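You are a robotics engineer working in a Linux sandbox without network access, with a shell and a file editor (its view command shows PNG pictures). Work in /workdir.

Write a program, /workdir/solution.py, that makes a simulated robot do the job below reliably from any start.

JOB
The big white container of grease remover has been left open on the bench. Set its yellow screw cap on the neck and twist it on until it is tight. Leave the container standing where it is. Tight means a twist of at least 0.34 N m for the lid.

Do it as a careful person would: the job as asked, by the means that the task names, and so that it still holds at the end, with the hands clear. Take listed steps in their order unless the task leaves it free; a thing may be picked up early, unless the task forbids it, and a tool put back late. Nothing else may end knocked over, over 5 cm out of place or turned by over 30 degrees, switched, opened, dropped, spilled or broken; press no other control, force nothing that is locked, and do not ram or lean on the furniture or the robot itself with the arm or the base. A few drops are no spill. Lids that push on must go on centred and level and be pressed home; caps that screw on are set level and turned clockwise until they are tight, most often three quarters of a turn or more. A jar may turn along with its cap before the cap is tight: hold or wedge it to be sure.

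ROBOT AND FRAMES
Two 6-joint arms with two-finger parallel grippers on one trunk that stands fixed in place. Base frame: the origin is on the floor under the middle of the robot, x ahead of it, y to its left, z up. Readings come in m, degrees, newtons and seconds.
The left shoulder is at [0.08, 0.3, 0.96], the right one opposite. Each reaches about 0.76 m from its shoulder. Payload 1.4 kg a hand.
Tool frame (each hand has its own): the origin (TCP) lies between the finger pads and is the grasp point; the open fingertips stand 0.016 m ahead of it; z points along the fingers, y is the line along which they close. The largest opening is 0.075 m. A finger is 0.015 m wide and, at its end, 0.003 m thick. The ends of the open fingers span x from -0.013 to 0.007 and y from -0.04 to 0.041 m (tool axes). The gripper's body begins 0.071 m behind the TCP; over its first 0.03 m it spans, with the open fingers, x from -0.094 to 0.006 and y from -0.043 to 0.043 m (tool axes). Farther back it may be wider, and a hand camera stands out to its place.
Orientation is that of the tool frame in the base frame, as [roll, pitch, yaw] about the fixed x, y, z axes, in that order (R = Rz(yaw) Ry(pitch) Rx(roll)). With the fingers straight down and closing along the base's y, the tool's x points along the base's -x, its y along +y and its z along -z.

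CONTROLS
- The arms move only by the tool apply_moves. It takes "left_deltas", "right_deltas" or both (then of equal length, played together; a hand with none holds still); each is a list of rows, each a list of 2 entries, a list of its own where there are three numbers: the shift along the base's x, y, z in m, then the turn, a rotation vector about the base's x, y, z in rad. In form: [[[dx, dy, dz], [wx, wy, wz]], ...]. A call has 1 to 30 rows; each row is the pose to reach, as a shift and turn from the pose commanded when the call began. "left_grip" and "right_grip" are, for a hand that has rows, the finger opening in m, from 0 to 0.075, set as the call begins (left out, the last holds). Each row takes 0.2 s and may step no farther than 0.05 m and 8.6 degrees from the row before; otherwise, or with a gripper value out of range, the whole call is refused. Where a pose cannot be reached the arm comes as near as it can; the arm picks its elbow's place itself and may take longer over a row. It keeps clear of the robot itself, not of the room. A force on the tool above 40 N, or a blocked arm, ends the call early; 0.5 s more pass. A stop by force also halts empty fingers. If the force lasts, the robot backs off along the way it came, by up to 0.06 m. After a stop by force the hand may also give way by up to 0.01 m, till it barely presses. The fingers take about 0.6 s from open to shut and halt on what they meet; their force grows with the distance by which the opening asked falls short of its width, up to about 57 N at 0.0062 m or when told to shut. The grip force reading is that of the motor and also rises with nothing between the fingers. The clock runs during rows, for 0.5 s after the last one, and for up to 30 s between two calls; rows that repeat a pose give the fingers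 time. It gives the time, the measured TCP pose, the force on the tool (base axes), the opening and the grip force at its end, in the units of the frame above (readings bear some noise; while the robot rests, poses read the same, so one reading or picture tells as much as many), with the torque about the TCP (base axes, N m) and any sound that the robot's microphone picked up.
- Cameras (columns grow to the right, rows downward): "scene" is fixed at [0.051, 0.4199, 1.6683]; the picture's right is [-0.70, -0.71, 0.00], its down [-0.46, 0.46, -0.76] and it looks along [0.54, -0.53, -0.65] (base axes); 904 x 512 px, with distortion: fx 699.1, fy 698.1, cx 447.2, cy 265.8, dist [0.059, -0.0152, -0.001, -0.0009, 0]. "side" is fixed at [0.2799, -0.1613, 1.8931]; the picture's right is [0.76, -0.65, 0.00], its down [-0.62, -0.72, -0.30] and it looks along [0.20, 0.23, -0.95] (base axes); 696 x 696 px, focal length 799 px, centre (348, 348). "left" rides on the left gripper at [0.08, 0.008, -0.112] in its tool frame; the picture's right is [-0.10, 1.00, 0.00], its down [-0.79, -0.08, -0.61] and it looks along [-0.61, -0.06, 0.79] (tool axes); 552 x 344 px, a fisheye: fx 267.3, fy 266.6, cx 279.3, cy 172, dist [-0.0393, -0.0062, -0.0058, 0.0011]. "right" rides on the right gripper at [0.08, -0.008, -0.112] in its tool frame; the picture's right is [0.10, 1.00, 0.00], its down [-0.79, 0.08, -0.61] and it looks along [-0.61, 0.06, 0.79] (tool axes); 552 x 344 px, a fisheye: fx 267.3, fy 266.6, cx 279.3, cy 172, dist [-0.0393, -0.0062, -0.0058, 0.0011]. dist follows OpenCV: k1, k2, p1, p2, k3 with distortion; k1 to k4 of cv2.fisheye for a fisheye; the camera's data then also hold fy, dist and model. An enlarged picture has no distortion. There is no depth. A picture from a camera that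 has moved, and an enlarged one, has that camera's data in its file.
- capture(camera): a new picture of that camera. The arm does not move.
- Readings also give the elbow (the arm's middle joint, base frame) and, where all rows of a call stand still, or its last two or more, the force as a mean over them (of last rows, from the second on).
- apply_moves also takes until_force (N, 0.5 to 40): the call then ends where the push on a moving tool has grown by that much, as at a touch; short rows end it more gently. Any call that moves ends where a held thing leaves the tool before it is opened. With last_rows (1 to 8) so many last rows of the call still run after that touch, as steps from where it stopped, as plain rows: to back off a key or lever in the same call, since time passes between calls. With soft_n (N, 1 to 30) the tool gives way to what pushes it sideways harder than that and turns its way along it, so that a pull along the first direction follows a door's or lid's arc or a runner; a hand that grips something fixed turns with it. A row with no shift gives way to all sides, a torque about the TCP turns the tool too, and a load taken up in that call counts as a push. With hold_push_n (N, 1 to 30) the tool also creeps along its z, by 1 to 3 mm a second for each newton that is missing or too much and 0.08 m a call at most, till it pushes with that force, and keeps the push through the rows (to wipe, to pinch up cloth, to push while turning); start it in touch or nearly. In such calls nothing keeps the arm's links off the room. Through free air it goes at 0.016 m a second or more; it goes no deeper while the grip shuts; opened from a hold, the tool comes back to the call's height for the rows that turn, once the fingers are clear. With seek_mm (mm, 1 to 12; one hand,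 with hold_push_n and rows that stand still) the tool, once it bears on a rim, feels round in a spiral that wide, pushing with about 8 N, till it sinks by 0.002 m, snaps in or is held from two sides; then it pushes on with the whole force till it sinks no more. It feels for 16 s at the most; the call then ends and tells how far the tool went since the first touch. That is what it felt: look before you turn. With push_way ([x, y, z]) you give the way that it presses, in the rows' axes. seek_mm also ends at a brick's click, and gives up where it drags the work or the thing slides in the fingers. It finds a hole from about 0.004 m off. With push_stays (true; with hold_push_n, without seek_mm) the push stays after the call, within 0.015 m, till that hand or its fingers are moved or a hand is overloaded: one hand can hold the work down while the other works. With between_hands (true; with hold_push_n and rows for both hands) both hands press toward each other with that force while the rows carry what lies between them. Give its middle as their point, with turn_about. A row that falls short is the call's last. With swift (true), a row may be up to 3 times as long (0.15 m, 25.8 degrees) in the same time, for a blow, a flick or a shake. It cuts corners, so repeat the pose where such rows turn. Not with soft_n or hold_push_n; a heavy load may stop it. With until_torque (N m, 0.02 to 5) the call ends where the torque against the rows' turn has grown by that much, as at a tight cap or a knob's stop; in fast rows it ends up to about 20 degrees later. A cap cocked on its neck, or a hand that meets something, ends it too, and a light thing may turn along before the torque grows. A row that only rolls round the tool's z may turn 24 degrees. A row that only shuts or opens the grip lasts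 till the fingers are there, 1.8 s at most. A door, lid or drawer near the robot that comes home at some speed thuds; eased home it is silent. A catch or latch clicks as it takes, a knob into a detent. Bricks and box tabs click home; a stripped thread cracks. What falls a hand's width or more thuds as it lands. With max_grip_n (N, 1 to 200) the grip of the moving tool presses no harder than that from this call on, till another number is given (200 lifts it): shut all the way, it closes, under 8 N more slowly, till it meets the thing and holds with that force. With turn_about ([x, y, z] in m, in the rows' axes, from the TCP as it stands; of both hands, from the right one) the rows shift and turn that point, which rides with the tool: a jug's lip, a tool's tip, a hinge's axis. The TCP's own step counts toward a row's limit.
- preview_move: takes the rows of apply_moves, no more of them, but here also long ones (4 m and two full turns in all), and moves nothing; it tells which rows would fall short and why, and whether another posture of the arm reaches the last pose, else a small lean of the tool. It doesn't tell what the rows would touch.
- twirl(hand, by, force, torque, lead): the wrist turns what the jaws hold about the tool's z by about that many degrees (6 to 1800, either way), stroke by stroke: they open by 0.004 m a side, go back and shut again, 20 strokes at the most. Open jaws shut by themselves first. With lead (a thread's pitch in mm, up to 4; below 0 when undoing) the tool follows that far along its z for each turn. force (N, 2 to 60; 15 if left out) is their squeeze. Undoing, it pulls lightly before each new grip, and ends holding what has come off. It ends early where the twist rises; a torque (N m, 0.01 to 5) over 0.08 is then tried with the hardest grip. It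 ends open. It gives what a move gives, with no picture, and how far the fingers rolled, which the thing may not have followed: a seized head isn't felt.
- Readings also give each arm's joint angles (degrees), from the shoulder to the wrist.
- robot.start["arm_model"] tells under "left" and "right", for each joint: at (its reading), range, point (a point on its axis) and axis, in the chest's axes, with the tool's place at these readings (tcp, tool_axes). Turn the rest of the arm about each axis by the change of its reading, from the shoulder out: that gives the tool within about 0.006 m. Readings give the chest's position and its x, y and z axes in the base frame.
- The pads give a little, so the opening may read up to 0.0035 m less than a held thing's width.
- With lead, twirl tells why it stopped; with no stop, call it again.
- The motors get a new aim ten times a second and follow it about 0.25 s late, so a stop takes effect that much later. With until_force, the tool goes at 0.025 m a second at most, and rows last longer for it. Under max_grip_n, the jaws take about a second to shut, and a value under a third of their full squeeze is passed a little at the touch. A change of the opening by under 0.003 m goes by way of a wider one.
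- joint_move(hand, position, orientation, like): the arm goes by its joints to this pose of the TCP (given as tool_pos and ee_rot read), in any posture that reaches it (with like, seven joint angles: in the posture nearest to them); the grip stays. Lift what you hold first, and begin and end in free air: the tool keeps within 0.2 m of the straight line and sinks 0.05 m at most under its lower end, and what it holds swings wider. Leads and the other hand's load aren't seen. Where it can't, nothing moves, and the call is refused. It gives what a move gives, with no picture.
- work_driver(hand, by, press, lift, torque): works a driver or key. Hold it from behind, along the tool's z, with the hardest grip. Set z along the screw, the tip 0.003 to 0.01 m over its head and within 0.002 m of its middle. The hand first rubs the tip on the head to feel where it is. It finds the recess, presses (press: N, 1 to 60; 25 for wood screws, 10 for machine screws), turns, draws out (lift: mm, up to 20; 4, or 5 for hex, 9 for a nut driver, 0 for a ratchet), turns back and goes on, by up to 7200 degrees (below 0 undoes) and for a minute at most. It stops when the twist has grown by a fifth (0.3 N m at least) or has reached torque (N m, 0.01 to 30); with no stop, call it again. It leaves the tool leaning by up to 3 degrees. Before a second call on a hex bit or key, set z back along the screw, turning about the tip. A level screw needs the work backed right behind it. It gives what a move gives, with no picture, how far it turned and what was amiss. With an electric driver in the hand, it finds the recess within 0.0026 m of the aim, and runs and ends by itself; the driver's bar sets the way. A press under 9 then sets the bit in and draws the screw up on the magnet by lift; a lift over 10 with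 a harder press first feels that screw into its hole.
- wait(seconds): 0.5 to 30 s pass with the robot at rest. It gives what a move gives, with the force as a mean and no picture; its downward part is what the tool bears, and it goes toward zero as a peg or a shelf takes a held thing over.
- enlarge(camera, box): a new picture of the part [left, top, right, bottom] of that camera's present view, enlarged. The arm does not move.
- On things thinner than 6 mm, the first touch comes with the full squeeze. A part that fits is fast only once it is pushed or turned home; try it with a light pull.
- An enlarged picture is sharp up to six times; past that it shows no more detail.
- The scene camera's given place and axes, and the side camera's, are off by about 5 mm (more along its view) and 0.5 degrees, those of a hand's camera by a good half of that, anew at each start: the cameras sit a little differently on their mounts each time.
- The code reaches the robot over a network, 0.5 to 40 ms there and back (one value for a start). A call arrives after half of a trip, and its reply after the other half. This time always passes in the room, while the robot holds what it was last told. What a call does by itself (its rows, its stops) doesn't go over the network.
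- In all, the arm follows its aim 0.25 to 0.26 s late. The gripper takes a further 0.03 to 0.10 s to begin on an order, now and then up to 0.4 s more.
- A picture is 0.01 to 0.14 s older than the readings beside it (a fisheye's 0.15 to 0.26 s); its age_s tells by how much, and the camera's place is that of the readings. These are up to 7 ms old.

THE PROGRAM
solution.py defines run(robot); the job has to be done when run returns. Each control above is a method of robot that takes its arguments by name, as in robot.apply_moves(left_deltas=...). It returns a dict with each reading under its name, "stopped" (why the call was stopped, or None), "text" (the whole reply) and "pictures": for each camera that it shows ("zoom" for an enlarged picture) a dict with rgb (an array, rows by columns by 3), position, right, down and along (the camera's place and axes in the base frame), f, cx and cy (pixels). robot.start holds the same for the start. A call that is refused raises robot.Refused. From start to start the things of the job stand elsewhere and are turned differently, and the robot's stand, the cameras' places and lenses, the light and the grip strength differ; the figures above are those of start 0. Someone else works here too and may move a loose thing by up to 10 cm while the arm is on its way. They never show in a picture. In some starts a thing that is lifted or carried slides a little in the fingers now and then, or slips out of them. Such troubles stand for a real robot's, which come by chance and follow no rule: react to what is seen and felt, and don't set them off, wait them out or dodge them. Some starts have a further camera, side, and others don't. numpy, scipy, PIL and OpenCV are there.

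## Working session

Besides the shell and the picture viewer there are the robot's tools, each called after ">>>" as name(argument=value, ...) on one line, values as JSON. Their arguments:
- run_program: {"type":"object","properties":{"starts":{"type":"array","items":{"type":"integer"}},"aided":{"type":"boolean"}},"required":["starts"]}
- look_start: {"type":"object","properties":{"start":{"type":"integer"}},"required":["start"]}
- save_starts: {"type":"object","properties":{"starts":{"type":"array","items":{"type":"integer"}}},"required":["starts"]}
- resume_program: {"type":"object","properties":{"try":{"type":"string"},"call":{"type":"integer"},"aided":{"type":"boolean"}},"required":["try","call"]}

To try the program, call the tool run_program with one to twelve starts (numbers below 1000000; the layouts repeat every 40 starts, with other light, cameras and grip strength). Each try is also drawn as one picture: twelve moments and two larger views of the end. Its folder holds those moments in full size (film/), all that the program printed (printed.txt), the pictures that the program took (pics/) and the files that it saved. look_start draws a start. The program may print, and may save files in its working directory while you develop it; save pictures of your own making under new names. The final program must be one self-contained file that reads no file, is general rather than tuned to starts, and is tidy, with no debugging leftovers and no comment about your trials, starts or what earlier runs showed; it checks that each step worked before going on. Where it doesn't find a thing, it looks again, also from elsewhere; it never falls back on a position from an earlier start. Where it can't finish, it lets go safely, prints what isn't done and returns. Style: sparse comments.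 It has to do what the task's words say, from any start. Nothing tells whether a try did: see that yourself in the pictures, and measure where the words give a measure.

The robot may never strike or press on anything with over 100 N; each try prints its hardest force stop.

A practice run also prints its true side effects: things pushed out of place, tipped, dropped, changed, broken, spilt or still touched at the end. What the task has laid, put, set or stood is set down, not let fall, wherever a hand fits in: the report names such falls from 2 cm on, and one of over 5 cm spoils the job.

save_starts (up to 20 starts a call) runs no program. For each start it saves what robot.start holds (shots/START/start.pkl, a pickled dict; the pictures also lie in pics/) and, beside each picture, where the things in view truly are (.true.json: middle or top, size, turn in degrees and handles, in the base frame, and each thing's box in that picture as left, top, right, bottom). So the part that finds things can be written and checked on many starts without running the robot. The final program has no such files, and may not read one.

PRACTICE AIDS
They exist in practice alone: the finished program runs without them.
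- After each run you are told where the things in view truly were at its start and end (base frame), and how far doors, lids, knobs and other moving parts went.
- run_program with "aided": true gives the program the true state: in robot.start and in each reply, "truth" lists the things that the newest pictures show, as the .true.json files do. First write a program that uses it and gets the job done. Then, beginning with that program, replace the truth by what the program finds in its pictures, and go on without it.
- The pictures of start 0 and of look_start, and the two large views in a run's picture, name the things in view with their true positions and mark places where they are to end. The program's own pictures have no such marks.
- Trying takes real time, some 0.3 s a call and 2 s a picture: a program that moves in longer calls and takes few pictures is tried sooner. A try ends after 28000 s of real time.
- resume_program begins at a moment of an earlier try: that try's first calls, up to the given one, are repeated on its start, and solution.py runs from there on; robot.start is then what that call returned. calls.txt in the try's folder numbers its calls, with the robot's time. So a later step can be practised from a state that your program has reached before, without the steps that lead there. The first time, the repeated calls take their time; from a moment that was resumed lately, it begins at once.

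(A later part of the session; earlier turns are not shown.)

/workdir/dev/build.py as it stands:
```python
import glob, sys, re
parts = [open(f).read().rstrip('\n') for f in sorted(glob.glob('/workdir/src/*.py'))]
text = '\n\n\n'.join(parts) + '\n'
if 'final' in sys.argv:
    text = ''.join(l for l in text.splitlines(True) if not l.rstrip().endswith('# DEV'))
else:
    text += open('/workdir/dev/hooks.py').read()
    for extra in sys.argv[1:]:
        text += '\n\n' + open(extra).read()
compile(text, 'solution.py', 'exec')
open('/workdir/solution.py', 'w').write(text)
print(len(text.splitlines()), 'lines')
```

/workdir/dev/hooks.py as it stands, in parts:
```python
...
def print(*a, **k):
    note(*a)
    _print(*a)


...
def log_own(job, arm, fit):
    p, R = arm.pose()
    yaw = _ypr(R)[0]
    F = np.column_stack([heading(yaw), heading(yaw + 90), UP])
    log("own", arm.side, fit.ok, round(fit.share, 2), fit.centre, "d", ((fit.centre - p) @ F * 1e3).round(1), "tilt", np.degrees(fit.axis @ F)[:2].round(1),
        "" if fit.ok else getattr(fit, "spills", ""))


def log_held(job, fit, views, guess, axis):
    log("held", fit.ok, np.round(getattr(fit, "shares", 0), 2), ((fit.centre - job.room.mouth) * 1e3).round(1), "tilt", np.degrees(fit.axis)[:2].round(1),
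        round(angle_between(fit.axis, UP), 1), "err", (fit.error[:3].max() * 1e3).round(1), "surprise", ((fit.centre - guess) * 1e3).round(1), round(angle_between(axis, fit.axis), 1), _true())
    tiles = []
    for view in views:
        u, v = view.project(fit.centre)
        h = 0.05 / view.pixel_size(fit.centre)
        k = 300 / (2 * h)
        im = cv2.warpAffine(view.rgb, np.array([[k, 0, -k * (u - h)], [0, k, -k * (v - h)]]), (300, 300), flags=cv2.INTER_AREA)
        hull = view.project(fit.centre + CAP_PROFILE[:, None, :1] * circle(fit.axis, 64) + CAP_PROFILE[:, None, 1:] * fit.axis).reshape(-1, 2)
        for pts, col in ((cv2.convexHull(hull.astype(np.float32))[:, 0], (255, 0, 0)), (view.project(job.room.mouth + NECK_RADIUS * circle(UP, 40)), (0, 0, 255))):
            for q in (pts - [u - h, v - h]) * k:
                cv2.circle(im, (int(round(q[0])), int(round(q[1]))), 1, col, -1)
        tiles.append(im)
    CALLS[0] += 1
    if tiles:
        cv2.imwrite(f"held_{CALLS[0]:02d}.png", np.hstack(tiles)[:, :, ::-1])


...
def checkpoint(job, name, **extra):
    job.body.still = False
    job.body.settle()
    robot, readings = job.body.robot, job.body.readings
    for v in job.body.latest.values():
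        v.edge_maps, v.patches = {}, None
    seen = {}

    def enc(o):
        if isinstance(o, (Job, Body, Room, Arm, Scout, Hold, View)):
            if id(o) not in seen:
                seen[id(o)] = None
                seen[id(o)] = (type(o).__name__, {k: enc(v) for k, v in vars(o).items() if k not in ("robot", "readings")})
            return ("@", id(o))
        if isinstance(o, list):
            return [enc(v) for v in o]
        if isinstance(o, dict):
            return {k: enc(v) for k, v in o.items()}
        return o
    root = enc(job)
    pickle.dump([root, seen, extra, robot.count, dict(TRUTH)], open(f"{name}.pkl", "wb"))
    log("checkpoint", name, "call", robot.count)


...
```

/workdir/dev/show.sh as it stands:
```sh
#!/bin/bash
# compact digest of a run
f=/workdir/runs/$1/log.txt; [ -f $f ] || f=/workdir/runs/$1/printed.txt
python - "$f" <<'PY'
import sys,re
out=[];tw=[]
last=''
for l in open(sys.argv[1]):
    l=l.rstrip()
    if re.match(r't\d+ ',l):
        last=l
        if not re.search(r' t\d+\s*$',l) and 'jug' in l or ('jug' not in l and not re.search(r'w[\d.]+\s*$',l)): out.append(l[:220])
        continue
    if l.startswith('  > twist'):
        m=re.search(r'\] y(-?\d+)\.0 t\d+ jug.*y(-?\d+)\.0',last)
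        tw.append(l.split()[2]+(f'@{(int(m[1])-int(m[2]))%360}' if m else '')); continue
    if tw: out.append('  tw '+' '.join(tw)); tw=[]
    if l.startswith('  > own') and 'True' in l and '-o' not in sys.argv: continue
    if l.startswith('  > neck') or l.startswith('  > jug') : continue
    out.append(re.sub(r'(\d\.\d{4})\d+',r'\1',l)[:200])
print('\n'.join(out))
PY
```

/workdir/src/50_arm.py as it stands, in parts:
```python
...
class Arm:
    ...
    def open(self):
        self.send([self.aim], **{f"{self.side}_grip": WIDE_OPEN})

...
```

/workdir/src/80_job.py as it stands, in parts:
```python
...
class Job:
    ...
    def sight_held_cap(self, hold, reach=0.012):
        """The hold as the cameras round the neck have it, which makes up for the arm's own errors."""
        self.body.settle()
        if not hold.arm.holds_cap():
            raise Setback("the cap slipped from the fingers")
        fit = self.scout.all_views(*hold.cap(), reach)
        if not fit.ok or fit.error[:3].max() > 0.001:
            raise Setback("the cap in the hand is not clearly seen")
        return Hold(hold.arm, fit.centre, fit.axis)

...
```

```bash
cd /workdir; python - <<'E'
import re
p='src/80_job.py'; s=open(p).read()
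s=s.replace("fit.error[:3].max() > 0.001","fit.error > 0.001"); open(p,'w').write(s)
p='dev/hooks.py'; s=open(p).read()
s=s.replace("(fit.error[:3].max() * 1e3).round(1)","round(fit.error * 1e3, 2)")
s=s.replace(''',
        "" if fit.ok else getattr(fit, "spills", ""))''',')')
s=s.replace("        v.edge_maps, v.patches = {}, None\n","        v.edge_maps = {}\n        vars(v).pop('colours', None), vars(v).pop('yellow', None)\n")
open(p,'w').write(s)
E
python dev/build.py; ls runs | tail -15; dev/show.sh 029_start24 | head -90
```

```text
1647 lines
027_start5
028_start14
028_start9
029_start0
029_start1
029_start18
029_start2
029_start20
029_start23
029_start24
029_start29
029_start3
029_start4
029_start5
029_start8
  > survey 0.4820 [0.5842 0.1389 1.071 ] 198 False [0.5798 0.0067 0.811 ] ['side', 'scene']
  > plan left 8 None
  > stage right 43 78.5375 [ 0.538 -0.06   0.811] 26.6560
  > calibrate right [ -8.1 -18.3 -18. ] [-0.4  0.3  0.5  2.3  2.7  1.5] [-0.1 -0.  -0.  -0.3 -0.4]
  > calibrate right [ 1.9 -1.7 -1.2] [-0.4  0.5  0.3  2.1  3.4  2.5] [-0.2 -0.1 -0.  -0.3 -0.2]
  > survey 0.4820 [0.5842 0.1389 1.071 ] 198 False [ 0.5388 -0.0577  0.811 ] ['side', 'scene']
  > plan left 8 -20.7759
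  > calibrate left [-1.4  2.7 -0.7] [ 1.1  0.3  0.1 -0.5  1.  -7.4] [0.1 0.1 0.  0.8 0.5]
Setback: the cap is not where it was seen.
  > survey 0.4820 [0.5842 0.1389 1.071 ] 198 False [ 0.539  -0.0576  0.811 ] ['side', 'scene']
  > plan left 8 -20.7549
  > own left False 0.0 [ 0.539  -0.0576  0.811 ] d [ 400.1 -174.   -14.6] tilt [0. 0.]
Setback: the cap is not where it was seen.
  > survey 0.4820 [0.5842 0.1389 1.071 ] 198 False [ 0.5393 -0.0574  0.811 ] ['side', 'scene']
  > plan left 8 -20.7264
Setback: the container has been moved.
  > survey 0.4820 [0.5842 0.1389 1.071 ] 198 False [ 0.5396 -0.0574  0.811 ] ['side', 'scene']
  > plan left 8 -20.7106
  > own left False 0.0 [ 0.5396 -0.0574  0.811 ] d [ 418.1 -207.4    7.5] tilt [0. 0.]
Setback: the cap is not where it was seen.
t172 l n20 [0.2497 0.3689 0.7078] [-13.1 137.1  13.1] F[ 2  0 -1] Mz0.03 w75.0 lid [0.54 -0.051 0.811] y-142.0 t0 jug[0.586 0.138] y-163.0 t0 stopped in row 9 (left hand): the arm was blocked; the commanded pose is now t
Setback: stopped in row 9 (left hand): the arm was blocked; the commanded pose is now the measured one.
t173 l n30 [0.2557 0.3721 0.7024] [-14.5 137.   14.3] F[-1  0  0] Mz0.02 w75.0 lid [0.54 -0.051 0.811] y-142.0 t0 jug[0.586 0.138] y-163.0 t0 stopped in row 3 (left hand): the arm was blocked (forearm on something outsid
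Setback: stopped in row 3 (left hand): the arm was blocked (forearm on something outside); the commanded pose is now the measured one.
t174 l n30 [0.2571 0.3769 0.7045] [-15.9 137.5  15.5] F[-1  0  3] Mz0.00 w75.0 lid [0.54 -0.051 0.811] y-142.0 t0 jug[0.586 0.138] y-163.0 t0 stopped in row 3 (left hand): the arm was blocked (forearm on something outsid
Setback: stopped in row 3 (left hand): the arm was blocked (forearm on something outside); the commanded pose is now the measured one.
t176 l n30 [0.258  0.3815 0.7081] [-17.4 138.4  16.5] F[-2  1  2] Mz-0.02 w75.0 lid [0.54 -0.051 0.811] y-142.0 t0 jug[0.586 0.138] y-163.0 t0 stopped in row 3 (left hand): the arm was blocked (forearm on something outsi
t177 l n30 [0.2584 0.3848 0.7111] [-18.4 139.1  17.3] F[-2  0  2] Mz0.00 w75.0 lid [0.54 -0.051 0.811] y-142.0 t0 jug[0.586 0.138] y-163.0 t0 stopped in row 3 (left hand): the arm was blocked (forearm on something outsid
Not done: the cap is not screwed on.
```

```bash
cd /workdir; ls runs/029_start24; grep -n "" runs/029_start24/printed.txt | sed -n '40,110p' | cut -c1-210
```

```text
calls.txt
film
film.png
pics
printed.txt
solution.py
40:  > neck right [0.5888 0.1355 1.0801] [ 0.0014 -0.0234  0.9997] 0.91
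41:  > neck right [0.5842 0.1387 1.0712] [0.0012 0.     1.    ] 0.92
42:t64 l n26 [ 0.4383 -0.0191  0.8914] [-20.8  26.6  -0. ] F[-1  2  2] Mz-0.04 w75.0 lid [0.54 -0.051 0.811] y-142.0 t0 jug[0.586 0.138] y-163.0 t0  
43:  > jug side 0.54 [0.585 0.14  1.071] 198 False
44:  > neck side [0.5842 0.1389 1.0711] [0.001 0.    1.   ] 0.57
45:  > own left True 0.99 [ 0.5402 -0.0604  0.8117] d [110.   -2.4 -79.7] tilt [0.3 7.4] 
46:  > calibrate left [-1.4  2.7 -0.7] [ 1.1  0.3  0.1 -0.5  1.  -7.4] [0.1 0.1 0.  0.8 0.5]
47:t69 l n8 [ 0.5226 -0.0504  0.8581] [-17.3  25.9  -7. ] F[-4  2  1] Mz0.05 w75.0 lid [0.54 -0.051 0.811] y-142.0 t0 jug[0.586 0.138] y-163.0 t0  
48:  > own left True 0.44 [ 0.5115 -0.0456  0.8188] d [ -8.9   2.2 -36.8] tilt [2.  1.7] 
49:Setback: the cap is not where it was seen.
50:t76 r n26 [ 0.4032 -0.2938  0.8816] [ 3.5 87.9  2.9] F[0 2 2] Mz0.02 w0.0 lid [0.54 -0.051 0.811] y-142.0 t0 jug[0.586 0.138] y-163.0 t0  
51:t78 r n1 [ 0.4024 -0.2934  0.8808] [ 3.4 88.   2.9] F[1 0 1] Mz0.05 w75.0 lid [0.54 -0.051 0.811] y-142.0 t0 jug[0.586 0.138] y-163.0 t0  
52:t79 l n2 [ 0.5243 -0.0504  0.8601] [-17.3  25.7  -7.1] F[-1  0  1] Mz0.00 w75.0 lid [0.54 -0.051 0.811] y-142.0 t0 jug[0.586 0.138] y-163.0 t0  
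53:t79 l n1 [ 0.5242 -0.0504  0.8601] [-17.3  25.7  -7.1] F[-1  1  0] Mz0.00 w75.0 lid [0.54 -0.051 0.811] y-142.0 t0 jug[0.586 0.138] y-163.0 t0  
54:t82 l n9 [ 0.458  -0.0265  0.9197] [-17.3  25.1  -7.3] F[ 2 -2 -1] Mz-0.03 w75.0 lid [0.54 -0.051 0.811] y-142.0 t0 jug[0.586 0.138] y-163.0 t0  
55:t88 l n30 [0.3694 0.2998 0.8682] [ 2.6 89.5  4.7] F[-4  0 -1] Mz-0.04 w75.0 lid [0.54 -0.051 0.811] y-142.0 t0 jug[0.586 0.138] y-163.0 t0  
56:t90 l n4 [0.4004 0.3011 0.8885] [ 8.4 89.4 -0.1] F[-6 -2 -1] Mz-0.02 w75.0 lid [0.54 -0.051 0.811] y-142.0 t0 jug[0.586 0.138] y-163.0 t0  
57:  > jug side 0.56 [0.585 0.14  1.071] 198 False
58:  > neck side [0.5842 0.1389 1.0711] [0.001 0.    1.   ] 0.57
59:  > jug scene 0.41 [0.585 0.14  1.071] 186 False
60:  > neck scene [0.5843 0.1389 1.0709] [-0.0007 -0.0006  1.    ] 0.91
61:  > survey 0.48200000000000015 [0.5842 0.1389 1.071 ] 198 False [ 0.539  -0.0576  0.811 ] ['side', 'scene']
62:  > plan left 8 -20.75498743637109
63:t98 r n1 [ 0.4012 -0.2934  0.8798] [ 3.  88.3  2.9] F[ 0 -1  0] Mz-0.03 w0.0 lid [0.54 -0.051 0.811] y-142.0 t0 jug[0.586 0.138] y-163.0 t0  
64:t104 r n24 [ 0.5599 -0.0556  1.3121] [ 69.3   9.5 -62.5] F[-3  0 -3] Mz-0.06 w0.0 lid [0.54 -0.051 0.811] y-142.0 t0 jug[0.586 0.138] y-163.0 t0  
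65:  > jug side 0.56 [0.585 0.14  1.071] 198 False
66:  > neck side [0.5842 0.1389 1.0712] [0.001 0.    1.   ] 0.57
67:  > neck right [0.5826 0.1486 1.1003] [-0.0797 -0.0278  0.9964] 0.89
68:  > neck right [0.5842 0.1383 1.0714] [-0.0014  0.0013  1.    ] 0.86
69:t112 l n30 [0.1759 0.2664 0.773 ] [-13.4 109.9   0.5] F[2 0 0] Mz-0.02 w75.0 lid [0.54 -0.051 0.811] y-142.0 t0 jug[0.586 0.138] y-163.0 t0  
70:t113 l n4 [0.1955 0.2116 0.8255] [-14.5  98.3  -6. ] F[-1  3 -2] Mz-0.05 w75.0 lid [0.54 -0.051 0.811] y-142.0 t0 jug[0.586 0.138] y-163.0 t0  
71:  > jug side 0.56 [0.585 0.14  1.071] 198 False
72:  > neck side [0.5842 0.1389 1.0711] [0.001 0.    1.   ] 0.57
73:  > own left False 0.0 [ 0.539  -0.0576  0.811 ] d [ 400.1 -174.   -14.6] tilt [0. 0.] 
74:Setback: the cap is not where it was seen.
75:t117 l n20 [0.1862 0.2452 0.8046] [-14.  105.9  -3.1] F[-2 -1  3] Mz0.04 w75.0 lid [0.54 -0.051 0.811] y-142.0 t0 jug[0.586 0.138] y-163.0 t0  
76:t122 r n24 [ 0.395  -0.301   0.8765] [ 0.1 90.7 -0.1] F[-1  1  1] Mz0.06 w0.0 lid [0.54 -0.051 0.811] y-142.0 t0 jug[0.586 0.138] y-163.0 t0  
77:t124 r n1 [ 0.3952 -0.3011  0.8765] [ 0.1 90.6 -0.2] F[2 1 0] Mz0.05 w74.6 lid [0.54 -0.051 0.811] y-142.0 t0 jug[0.586 0.138] y-163.0 t0  
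78:  > jug side 0.56 [0.585 0.14  1.071] 198 False
79:  > neck side [0.5842 0.1389 1.0711] [0.001 0.    1.   ] 0.57
80:  > jug scene 0.45 [0.585 0.14  1.071] 198 False
81:  > neck scene [0.5842 0.139  1.071 ] [-0.0006 -0.0006  1.    ] 0.94
82:  > survey 0.48200000000000015 [0.5842 0.1389 1.071 ] 198 False [ 0.5393 -0.0574  0.811 ] ['side', 'scene']
83:  > plan left 8 -20.726400643425507
84:t131 r n1 [ 0.3941 -0.3013  0.8761] [-0.4 90.8 -0.2] F[0 1 0] Mz-0.02 w0.0 lid [0.54 -0.051 0.811] y-142.0 t0 jug[0.586 0.138] y-163.0 t0  
85:t138 r n25 [ 0.5608 -0.0586  1.3159] [ 68.2   8.5 -63.1] F[-4 -2 -6] Mz-0.04 w0.0 lid [0.54 -0.051 0.811] y-142.0 t0 jug[0.586 0.138] y-163.0 t0  
86:  > jug side 0.56 [0.585 0.14  1.071] 18 False
87:  > neck side [0.5842 0.1389 1.0711] [0.001 0.    1.   ] 0.57
88:Setback: the container has been moved.
89:t141 l n18 [0.1852 0.2458 0.8045] [-13.9 106.1  -3.1] F[0 0 2] Mz0.05 w75.0 lid [0.54 -0.051 0.811] y-142.0 t0 jug[0.586 0.138] y-163.0 t0  
90:t147 r n25 [ 0.3944 -0.3018  0.8786] [ 0.2 90.8 -0.5] F[-4  1  0] Mz0.08 w0.0 lid [0.54 -0.051 0.811] y-142.0 t0 jug[0.586 0.138] y-163.0 t0  
91:t148 r n1 [ 0.3934 -0.3018  0.8781] [ 0.1 91.  -0.6] F[2 0 1] Mz0.03 w74.3 lid [0.54 -0.051 0.811] y-142.0 t0 jug[0.586 0.138] y-163.0 t0  
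92:  > jug side 0.56 [0.585 0.14  1.071] 198 False
93:  > neck side [0.5842 0.1389 1.0711] [0.001 0.    1.   ] 0.57
94:  > jug scene 0.45 [0.585 0.14  1.071] 198 False
95:  > neck scene [0.5843 0.1389 1.0709] [-0.0006 -0.0006  1.    ] 0.93
96:  > survey 0.48200000000000015 [0.5842 0.1389 1.071 ] 198 False [ 0.5396 -0.0574  0.811 ] ['side', 'scene']
97:  > plan left 8 -20.710691079397655
98:t156 r n1 [ 0.3926 -0.3026  0.8781] [ 0.  91.2 -0.5] F[0 1 1] Mz0.01 w0.0 lid [0.54 -0.051 0.811] y-142.0 t0 jug[0.586 0.138] y-163.0 t0  
99:t162 r n25 [ 0.5609 -0.0571  1.3158] [ 67.9   8.  -63.4] F[8 2 8] Mz0.01 w0.0 lid [0.54 -0.051 0.811] y-142.0 t0 jug[0.586 0.138] y-163.0 t0  
100:  > jug side 0.56 [0.585 0.14  1.071] 198 False
101:  > neck side [0.5842 0.1389 1.0712] [0.001 0.    1.   ] 0.57
102:  > neck right [0.5831 0.1486 1.1002] [-0.0815 -0.0273  0.9963] 0.89
103:  > neck right [0.5841 0.1385 1.0713] [-0.      0.0003  1.    ] 0.9
104:t167 l n22 [0.1846 0.2456 0.8035] [-14.1 106.3  -3. ] F[0 1 2] Mz0.00 w75.0 lid [0.54 -0.051 0.811] y-142.0 t0 jug[0.586 0.138] y-163.0 t0  
105:  > jug side 0.56 [0.585 0.14  1.071] 198 False
106:  > neck side [0.5842 0.1389 1.0711] [0.001 0.    1.   ] 0.57
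107:  > own left False 0.0 [ 0.5396 -0.0574  0.811 ] d [ 418.1 -207.4    7.5] tilt [0. 0.] 
108:Setback: the cap is not where it was seen.
109:t172 l n20 [0.2497 0.3689 0.7078] [-13.1 137.1  13.1] F[ 2  0 -1] Mz0.03 w75.0 lid [0.54 -0.051 0.811] y-142.0 t0 jug[0.586 0.138] y-163.0 t0 stopped in row 9 (left hand): the arm was blocked; the commanded
110:Setback: stopped in row 9 (left hand): the arm was blocked; the commanded pose is now the measured one.
```

```bash
cd /workdir; grep -n "" runs/029_start24/calls.txt | sed -n '50,80p' | cut -c1-330
```

```text
50:50 66.5 s enlarge
51:51 66.6 s capture
52:52 66.9 s capture
53:53 67.0 s enlarge
54:54 69.3 s apply_moves
55:55 70.4 s wait
56:56 70.4 s capture
57:57 70.6 s enlarge
58:58 76.5 s apply_moves
59:59 77.6 s apply_moves
60:60 78.6 s apply_moves
61:61 79.3 s apply_moves
62:62 81.7 s apply_moves
63:63 88.5 s apply_moves
64:64 89.9 s apply_moves
65:65 89.9 s capture
66:66 90.0 s capture
67:67 92.4 s wait
68:68 92.4 s enlarge
69:69 94.8 s enlarge
70:70 98.0 s apply_moves
71:71 103.9 s apply_moves
72:72 103.9 s capture
73:73 106.7 s wait
74:74 106.7 s enlarge
75:75 106.9 s capture
76:76 107.2 s enlarge
77:77 107.7 s enlarge
78:78 111.6 s apply_moves
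79:79 113.0 s apply_moves
80:80 113.0 s capture
```

```bash
cd /workdir; cat > solution.py <<'E'
import numpy as np
def run(robot):
    rows=[[[-0.012*k,-0.004*k,-0.006*k],[0,0.015*k,0]] for k in range(1,31)]
    p=robot.preview_move(left_deltas=rows)
    print(p.get('text')); print(list(p))
    r=robot.apply_moves(left_deltas=rows)
    print(r['text']); print({k:v for k,v in r.items() if k not in('text','pictures','truth')})
    r=robot.apply_moves(left_deltas=[[[0,0,0],[0,0,0]]]*3)
    print(r['text'])
    rows=[[[0.01*k,0,0.005*k],[0,-0.015*k,0]] for k in range(1,21)]
    r=robot.apply_moves(left_deltas=rows)
    print(r['text'])
    rows=[[[0.04*k,0,0.01*k],[0,0,0]] for k in range(1,21)]
    rows=[[[0.0,-0.04*k,0.01*k],[0,0,0]] for k in range(1,21)]
    r=robot.apply_moves(right_deltas=rows)
    print(r['text'])
    r=robot.apply_moves(right_deltas=[[[0,0,0],[0,0,0]]]*3)
    print(r['text'])
E
```

```text
(no output)
```

>>> run_program(starts=[24], aided=true)

```text
start 24: the program ran to its end; ended at 13 s after 6 calls; force stops 0; side effects: none; picture: runs/030_start24/film.png
truly, at the start (base frame, m): grease remover container middle [0.586, 0.138, 0.941], turned -163.0 degrees; lid middle [0.58, 0.011, 0.811], turned -90.0 degrees; tool drawer middle [0.653, -0.08, 0.687], slid to 0.0 (shut 0.0, open 0.36)
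truly, at the end (base frame, m): grease remover container middle [0.586, 0.138, 0.941], turned -163.0 degrees; lid middle [0.58, 0.011, 0.811], turned -90.0 degrees
truly, parts that move: tool drawer slides from 0 (shut) to 360 (open) mm: 0 at the start, 0 to 0 on the way, 0 at the end
 0.8714]
left_ee_rot: [179.7, 0.8, 179.7]
left_contact_force: [1.0, -0.6, -0.4]
left_moment: [-0.09, 0.04, -0.04]
left_grip_width: 0.075
left_gripper_force: 0.0
left_joint angles: [13.0, 21.9, 0.0, 103.5, 53.9, 90.5, 12.7]
left_elbow: [0.1751, 0.2729, 1.2049]
right_tool_pos: [0.3993, -0.3034, 0.8846]
right_ee_rot: [-179.6, 0.6, 180.0]
right_contact_force: [-0.1, -0.4, 1.1]
right_moment: [0.01, -0.01, 0.0]
right_grip_width: 0.075
right_gripper_force: 0.1
right_joint angles: [-0.3, 26.8, 0.0, 93.2, 59.5, 90.4, -0.3]
right_elbow: [0.199, -0.3011, 1.1959]
left joints allow a turn about the tool's z of: [130.0, -110.0]
chest position: [0.0001, 0.0001, 0.96]
chest axes: [[1.0, 0.0, 0.0], [0.0, 1.0, 0.0], [0.0, 0.0, 1.0]]
time_s: 12.3
left_tool_pos: [0.3632, 0.2217, 0.8713]
left_ee_rot: [179.7, 0.8, 179.7]
left_contact_force: [-1.9, 1.0, 0.0]
left_moment: [-0.05, 0.01, 0.0]
left_grip_width: 0.075
left_gripper_force: 0.0
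left_joint angles: [13.0, 21.9, 0.0, 103.4, 54.0, 90.5, 12.6]
left_elbow: [0.176, 0.2731, 1.205]
right_tool_pos: [0.4158, -0.5803, 0.9474]
right_ee_rot: [-176.2, 4.7, 179.9]
right_contact_force: [-11.8, 8.8, -6.3]
right_moment: [-0.47, -0.57, -0.06]
right_grip_width: 0.075
right_gripper_force: 0.1
right_joint angles: [-34.9, 48.2, 0.0, 43.2, 82.6, 90.4, -34.7]
right_elbow: [0.2381, -0.4242, 1.1361]
right hand out of reach, approached as far as the arm can: row 7 (row 7: joint 4 at its end (1 is at the shoulder); short by 0.017 m and 0.0 degrees)
right joints allow a turn about the tool's z of: [0.0, -80.0]
chest position: [0.0001, 0.0001, 0.96]
chest axes: [[1.0, -0.0001, 0.0], [0.0001, 1.0, 0.0], [0.0, 0.0, 1.0]]
time_s: 13.4
left_tool_pos: [0.3632, 0.2217, 0.8713]
left_ee_rot: [179.7, 0.8, 179.7]
left_contact_force: [-1.3, 0.7, -0.1]
left_mean force: [-1.86, -0.27, 0.19]
left_moment: [-0.05, -0.03, 0.02]
left_grip_width: 0.075
left_gripper_force: 0.1
left_joint angles: [13.0, 21.9, 0.0, 103.4, 54.0, 90.5, 12.6]
left_elbow: [0.176, 0.2731, 1.205]
right_tool_pos: [0.4165, -0.5811, 0.948]
right_ee_rot: [-176.1, 4.9, 179.9]
right_contact_force: [-10.2, 7.2, -7.4]
right_mean force: [-10.04, 7.25, -6.52]
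right_moment: [-0.39, -0.56, -0.03]
right_grip_width: 0.075
right_gripper_force: 0.0
right_joint angles: [-34.9, 48.2, 0.0, 43.1, 82.5, 90.4, -34.7]
right_elbow: [0.2381, -0.4242, 1.1361]
right joints allow a turn about the tool's z of: [0.0, -80.0]
chest position: [0.0001, 0.0001, 0.96]
chest axes: [[1.0, 0.0, 0.0], [0.0, 1.0, 0.0], [0.0, 0.0, 1.0]]
```

```bash
cd /workdir; head -60 runs/030_start24/printed.txt | cut -c1-900
```

```text
left hand would fall short: row 20, 21, 22, 23, 24, 25, 26, 27, 28, 29, 30 (row 20: the arm would meet the robot's body; short by 0.008 m and 0.0 degrees; no clear posture reaches the last pose from here)
['stopped', 'text', 'left hand would fall short', 'truth', 'pictures']
time_s: 4.6
left_tool_pos: [0.1655, 0.2256, 0.7692]
left_ee_rot: [179.3, -16.1, 179.5]
left_contact_force: [0.7, 1.6, 1.2]
left_moment: [0.05, 0.01, -0.06]
left_grip_width: 0.075
left_gripper_force: 0.1
left_joint angles: [21.8, 19.3, 0.0, 145.8, 30.3, 84.9, 20.5]
left_elbow: [0.1591, 0.2601, 1.209]
left hand out of reach, approached as far as the arm can: row 20 (row 20: the arm would meet the robot's body; short by 0.007 m and 0.0 degrees)
right_tool_pos: [0.3993, -0.3034, 0.8846]
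right_ee_rot: [-179.6, 0.6, 180.0]
right_contact_force: [0.3, -0.4, -0.1]
right_moment: [0.0, -0.01, -0.01]
right_grip_width: 0.075
right_gripper_force: 0.2
right_joint angles: [-0.3, 26.8, 0.0, 93.2, 59.5, 90.4, -0.3]
right_elbow: [0.199, -0.3011, 1.1959]
left joints allow a turn about the tool's z of: [0.0, 0.0]
chest position: [0.0001, 0.0001, 0.96]
chest axes: [[1.0, 0.0, 0.0], [0.0, 1.0, 0.0], [0.0, 0.0, 1.0]]
{'stopped': None, 'time_s': 4.6, 'left_tool_pos': [0.1655, 0.2256, 0.7692], 'left_ee_rot': [179.3, -16.1, 179.5], 'left_contact_force': [0.7, 1.6, 1.2], 'left_moment': [0.05, 0.01, -0.06], 'left_grip_width': 0.075, 'left_gripper_force': 0.1, 'left_joint angles': [21.8, 19.3, 0.0, 145.8, 30.3, 84.9, 20.5], 'left_elbow': [0.1591, 0.2601, 1.209], 'left hand out of reach, approached as far as the arm can': "row 20 (row 20: the arm would meet the robot's body; short by 0.007 m and 0.0 degrees)", 'right_tool_pos': [0.3993, -0.3034, 0.8846], 'right_ee_rot': [-179.6, 0.6, 180.0], 'right_contact_force': [0.3, -0.4, -0.1], 'right_moment': [0.0, -0.01, -0.01], 'right_grip_width': 0.075, 'right_gripper_force': 0.2, 'right_joint angles': [-0.3, 26.8, 0.0, 93.2, 59.5, 90.4, -0.3], 'right_elbow': [0.199, -0.3011, 1.1959], "left joints allow a turn about the tool's z of": [0.0, 0.0], 'chest position': [
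time_s: 5.8
left_tool_pos: [0.1654, 0.2257, 0.7692]
left_ee_rot: [179.3, -16.1, 179.5]
left_contact_force: [0.9, 1.1, 2.2]
left_mean force: [0.67, 1.09, 1.34]
left_moment: [0.04, 0.01, -0.06]
left_grip_width: 0.075
left_gripper_force: 0.0
left_joint angles: [21.8, 19.3, 0.0, 145.8, 30.3, 84.9, 20.5]
left_elbow: [0.1591, 0.2601, 1.209]
right_tool_pos: [0.3993, -0.3034, 0.8846]
right_ee_rot: [-179.6, 0.6, 180.0]
right_contact_force: [0.0, 0.1, -0.4]
right_mean force: [-0.12, -0.1, -0.14]
right_moment: [0.02, -0.02, 0.01]
right_grip_width: 0.075
right_gripper_force: 0.0
right_joint angles: [-0.3, 26.8, 0.0, 93.2, 59.5, 90.4, -0.3]
right_elbow: [0.199, -0.3011, 1.1959]
left joints allow a turn about the tool's z of: [0.0, 0.0]
chest position: [0.0001, 0.0001, 0.96]
chest axes: [[1.0, 0.0, 0.0], [0.0, 1.0, 0.0], [0.0, 0.0, 1.0]]
time_s: 10.3
left_tool_pos: [0.3632, 0.2215, 0.8714]
left_ee_rot: [179.7, 0.8, 179.7]
left_contact_force: [1.0, -0.6, -0.4]
left_moment: [-0.09, 0.04, -0.04]
left_grip_width: 0.075
left_gripper_force: 0.0
left_joint angles: [13.0, 21.9, 0.0, 103.5, 53.9, 90.5, 12.7]
left_elbow: [0.1751, 0.2729, 1.2049]
right_tool_pos: [0.3993, -0.3034, 0.8846]
right_ee_rot: [-179.6, 0.6, 180.0]
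right_contact_force: [-0.1, -0.4, 1.1]
right_moment: [0.01, -0.01, 0.0]
right_grip_width: 0.075
```

```bash
cd /workdir; grep -n -B22 -A6 "blocked" runs/029_start1/printed.txt | cut -c1-230 | head -60; echo ......; grep -n -B14 -A3 "blocked" runs/029_start4/printed.txt | cut -c1-230 | head -40
```

```text
298-  > twist -0.02 0.0 0
299-t422 l n5 [0.6789 0.2846 1.0682] [-25.8   9.4   1.5] F[-3 -2  1] Mz0.12 w46.1 lid rel[0 0 5] y0.0 t0 jug[0.672 0.284] y115.0 t0  
300-  > twist 0.06 0.04 0
301-t423 l n4 [0.6791 0.285  1.0686] [-31.    9.4   1.4] F[-6 -2  0] Mz0.15 w46.1 lid rel[0 0 5] y-5.0 t0 jug[0.672 0.284] y115.0 t0  
302-  > twist 0.09 0.07 0
303-t425 l n4 [0.6795 0.2834 1.0692] [-31.1   9.3   1.4] F[-4 -1 -2] Mz-0.02 w46.1 lid rel[0 0 5] y-5.0 t0 jug[0.672 0.284] y115.0 t0  
304-t426 l n1 [0.6793 0.2836 1.0686] [-31.    9.3   1.4] F[-1  0 -1] Mz-0.02 w75.0 lid rel[0 0 5] y-5.0 t0 jug[0.672 0.284] y115.0 t0  
305-  > stroke 238.56099188291336 0.08857142857142856 0.0 False
306-t427 l n4 [0.6787 0.2809 1.069 ] [-31.7   9.2   1.3] F[-2  0 -3] Mz0.07 w75.0 lid rel[0 0 5] y-5.0 t0 jug[0.672 0.284] y115.0 t0  
307-  > own left True 0.42 [0.6765 0.2796 1.0786] d [ 5.9 -1.9  2.7] tilt [ 1.3 -1.1] 
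308-t431 l n13 [0.6766 0.2801 1.0722] [27.9  9.2  2.9] F[-6  2 -1] Mz-0.05 w75.0 lid rel[0 0 5] y-5.0 t0 jug[0.672 0.284] y115.0 t0  
309-  > own left True 0.5 [0.6758 0.2877 1.0778] d [ 4.7  0.5 -1.3] tilt [0.3 0.7] 
310-t434 l n4 [0.6766 0.2804 1.0735] [27.8  9.   3.2] F[0 1 1] Mz-0.02 w75.0 lid rel[0 0 5] y-5.0 t0 jug[0.672 0.284] y115.0 t0  
311-t436 l n1 [0.6761 0.282  1.0732] [28.2  8.9  3.2] F[-1  1  1] Mz-0.02 w46.4 lid rel[0 0 5] y-4.0 t0 jug[0.672 0.284] y115.0 t0  
312-t438 l n4 [0.6763 0.2825 1.0724] [21.9  9.2  2.8] F[ 1 -1  0] Mz0.14 w46.5 lid rel[0 0 5] y-11.0 t0 jug[0.672 0.284] y115.0 t0  
313-  > twist 0.08 0.08 0
314-t439 l n5 [0.6769 0.2839 1.0722] [15.3  9.4  2.5] F[ 6 -1  2] Mz0.34 w46.5 lid rel[0 0 5] y-17.0 t0 jug[0.672 0.284] y115.0 t0  
315-  > twist 0.28 0.22 7
316-t441 l n4 [0.6768 0.2832 1.0702] [12.2  9.7  2.4] F[ 9 -1  6] Mz0.42 w46.5 lid rel[0 0 5] y-20.0 t0 jug[0.672 0.284] y115.0 t0  
317-  > twist 0.36 0.32 10
318-t442 l n4 [0.6771 0.2821 1.0698] [ 9.4 10.   2.2] F[ 1 -2  3] Mz0.40 w46.5 lid rel[0 0 5] y-23.0 t0 jug[0.672 0.284] y115.0 t0  
319-  > twist 0.34 0.33 13
320:t444 l n4 [0.6775 0.2835 1.0718] [6.8 9.5 1.7] F[0 0 1] Mz0.05 w46.5 lid rel[0 0 5] y-26.0 t0 jug[0.672 0.284] y115.0 t0 stopped in row 4 (left hand): the arm was blocked; the commanded pose is now the measured one 
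321:Setback: stopped in row 4 (left hand): the arm was blocked; the commanded pose is now the measured one.
322-t450 r n30 [ 0.6053 -0.1676  0.9575] [53.3 42.6 -9.5] F[9 2 0] Mz0.05 w0.0 lid rel[0 0 5] y-26.0 t0 jug[0.672 0.284] y115.0 t0  
323-t453 r n12 [ 0.3957 -0.2998  0.8843] [ 0.4 90.5 -0.5] F[-1  1 -1] Mz-0.04 w0.0 lid rel[0 0 5] y-26.0 t0 jug[0.672 0.284] y115.0 t0  
324-t454 r n1 [ 0.3945 -0.2998  0.8847] [ 0.3 90.8 -0.5] F[5 1 0] Mz0.01 w74.6 lid rel[0 0 5] y-26.0 t0 jug[0.672 0.284] y115.0 t0  
325-t455 l n2 [0.6775 0.2834 1.0719] [6.7 9.5 1.8] F[-2  1 -1] Mz0.06 w46.5 lid rel[0 0 5] y-26.0 t0 jug[0.672 0.284] y115.0 t0  
326-t456 l n1 [0.6775 0.2835 1.0719] [6.6 9.4 1.7] F[3 0 1] Mz0.06 w75.0 lid rel[0 0 5] y-26.0 t0 jug[0.672 0.284] y115.0 t0  
327-t459 l n9 [0.6    0.2737 1.1117] [5.9 9.2 1.9] F[4 1 1] Mz-0.09 w75.0 lid rel[0 0 5] y-26.0 t0 jug[0.672 0.284] y115.0 t0  
......
201-t238 l n14 [0.7487 0.119  1.0724] [12.6  1.   2.1] F[-8  3 -2] Mz-0.04 w75.0 lid rel[0 0 5] y26.0 t0 jug[0.745 0.121] y172.0 t0  
202-  > own left True 0.37 [0.743  0.1227 1.0762] d [ 3.5 -0.1 -1.9] tilt [0.5 1.2] 
203-t240 l n4 [0.7489 0.1191 1.0713] [13.   1.   2.1] F[-5  2  0] Mz0.02 w75.0 lid rel[0 0 5] y26.0 t0 jug[0.745 0.121] y172.0 t0  
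204-t243 l n1 [0.7489 0.1199 1.0711] [13.1  1.   2.1] F[ 2 -1  2] Mz0.00 w46.8 lid rel[0 0 5] y26.0 t0 jug[0.745 0.121] y172.0 t0  
205-t244 l n4 [0.7498 0.1223 1.0704] [7.4 1.3 2. ] F[ 3 -3  2] Mz0.15 w46.8 lid rel[0 0 5] y21.0 t0 jug[0.745 0.121] y172.0 t0  
206-  > twist 0.11 0.09 0
207-t246 l n5 [0.7508 0.1234 1.0703] [0.8 1.3 1.7] F[ 5 -3  2] Mz0.27 w46.8 lid rel[0 0 5] y14.0 t0 jug[0.746 0.122] y171.0 t0  
208-  > twist 0.23 0.19 7
209-t247 l n4 [0.7518 0.1226 1.068 ] [-3.   1.9  1.8] F[ 4 -2  5] Mz0.26 w46.8 lid rel[0 0 5] y11.0 t0 jug[0.748 0.125] y168.0 t0  
210-  > twist 0.22 0.21 10
211-t248 l n4 [0.7523 0.1234 1.0679] [-5.7  1.6  1.7] F[ 2 -1  5] Mz0.37 w46.8 lid rel[0 0 5] y8.0 t0 jug[0.748 0.125] y168.0 t0  
212-  > twist 0.33 0.3 13
213-t250 l n4 [0.7527 0.1232 1.0679] [-8.6  1.8  1.9] F[ 3 -2  5] Mz0.41 w46.8 lid rel[1 0 5] y5.0 t0 jug[0.748 0.125] y167.0 t0  
214-  > twist 0.37 0.35 16
215:t252 l n4 [0.7541 0.125  1.0703] [-11.2   1.4   1.7] F[0 0 1] Mz0.03 w46.8 lid rel[0 0 5] y2.0 t0 jug[0.749 0.126] y166.0 t0 stopped in row 4 (left hand): the arm was blocked; the commanded pose is now the measured one 
216:Setback: stopped in row 4 (left hand): the arm was blocked; the commanded pose is now the measured one.
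217-t258 r n30 [ 0.5959 -0.222   0.9486] [45.2 47.  -6.8] F[7 0 1] Mz0.09 w0.0 lid rel[0 0 5] y2.0 t0 jug[0.749 0.126] y166.0 t0  
218-t261 r n11 [ 0.4017 -0.2998  0.8894] [ 4.8 89.  -0.7] F[ 4  2 -1] Mz0.06 w0.0 lid rel[0 0 5] y2.0 t0 jug[0.749 0.126] y166.0 t0  
219-t262 r n1 [ 0.4004 -0.3004  0.8895] [ 4.6 89.2 -0.7] F[1 0 0] Mz0.05 w75.0 lid rel[0 0 5] y2.0 t0 jug[0.749 0.126] y166.0 t0  
```

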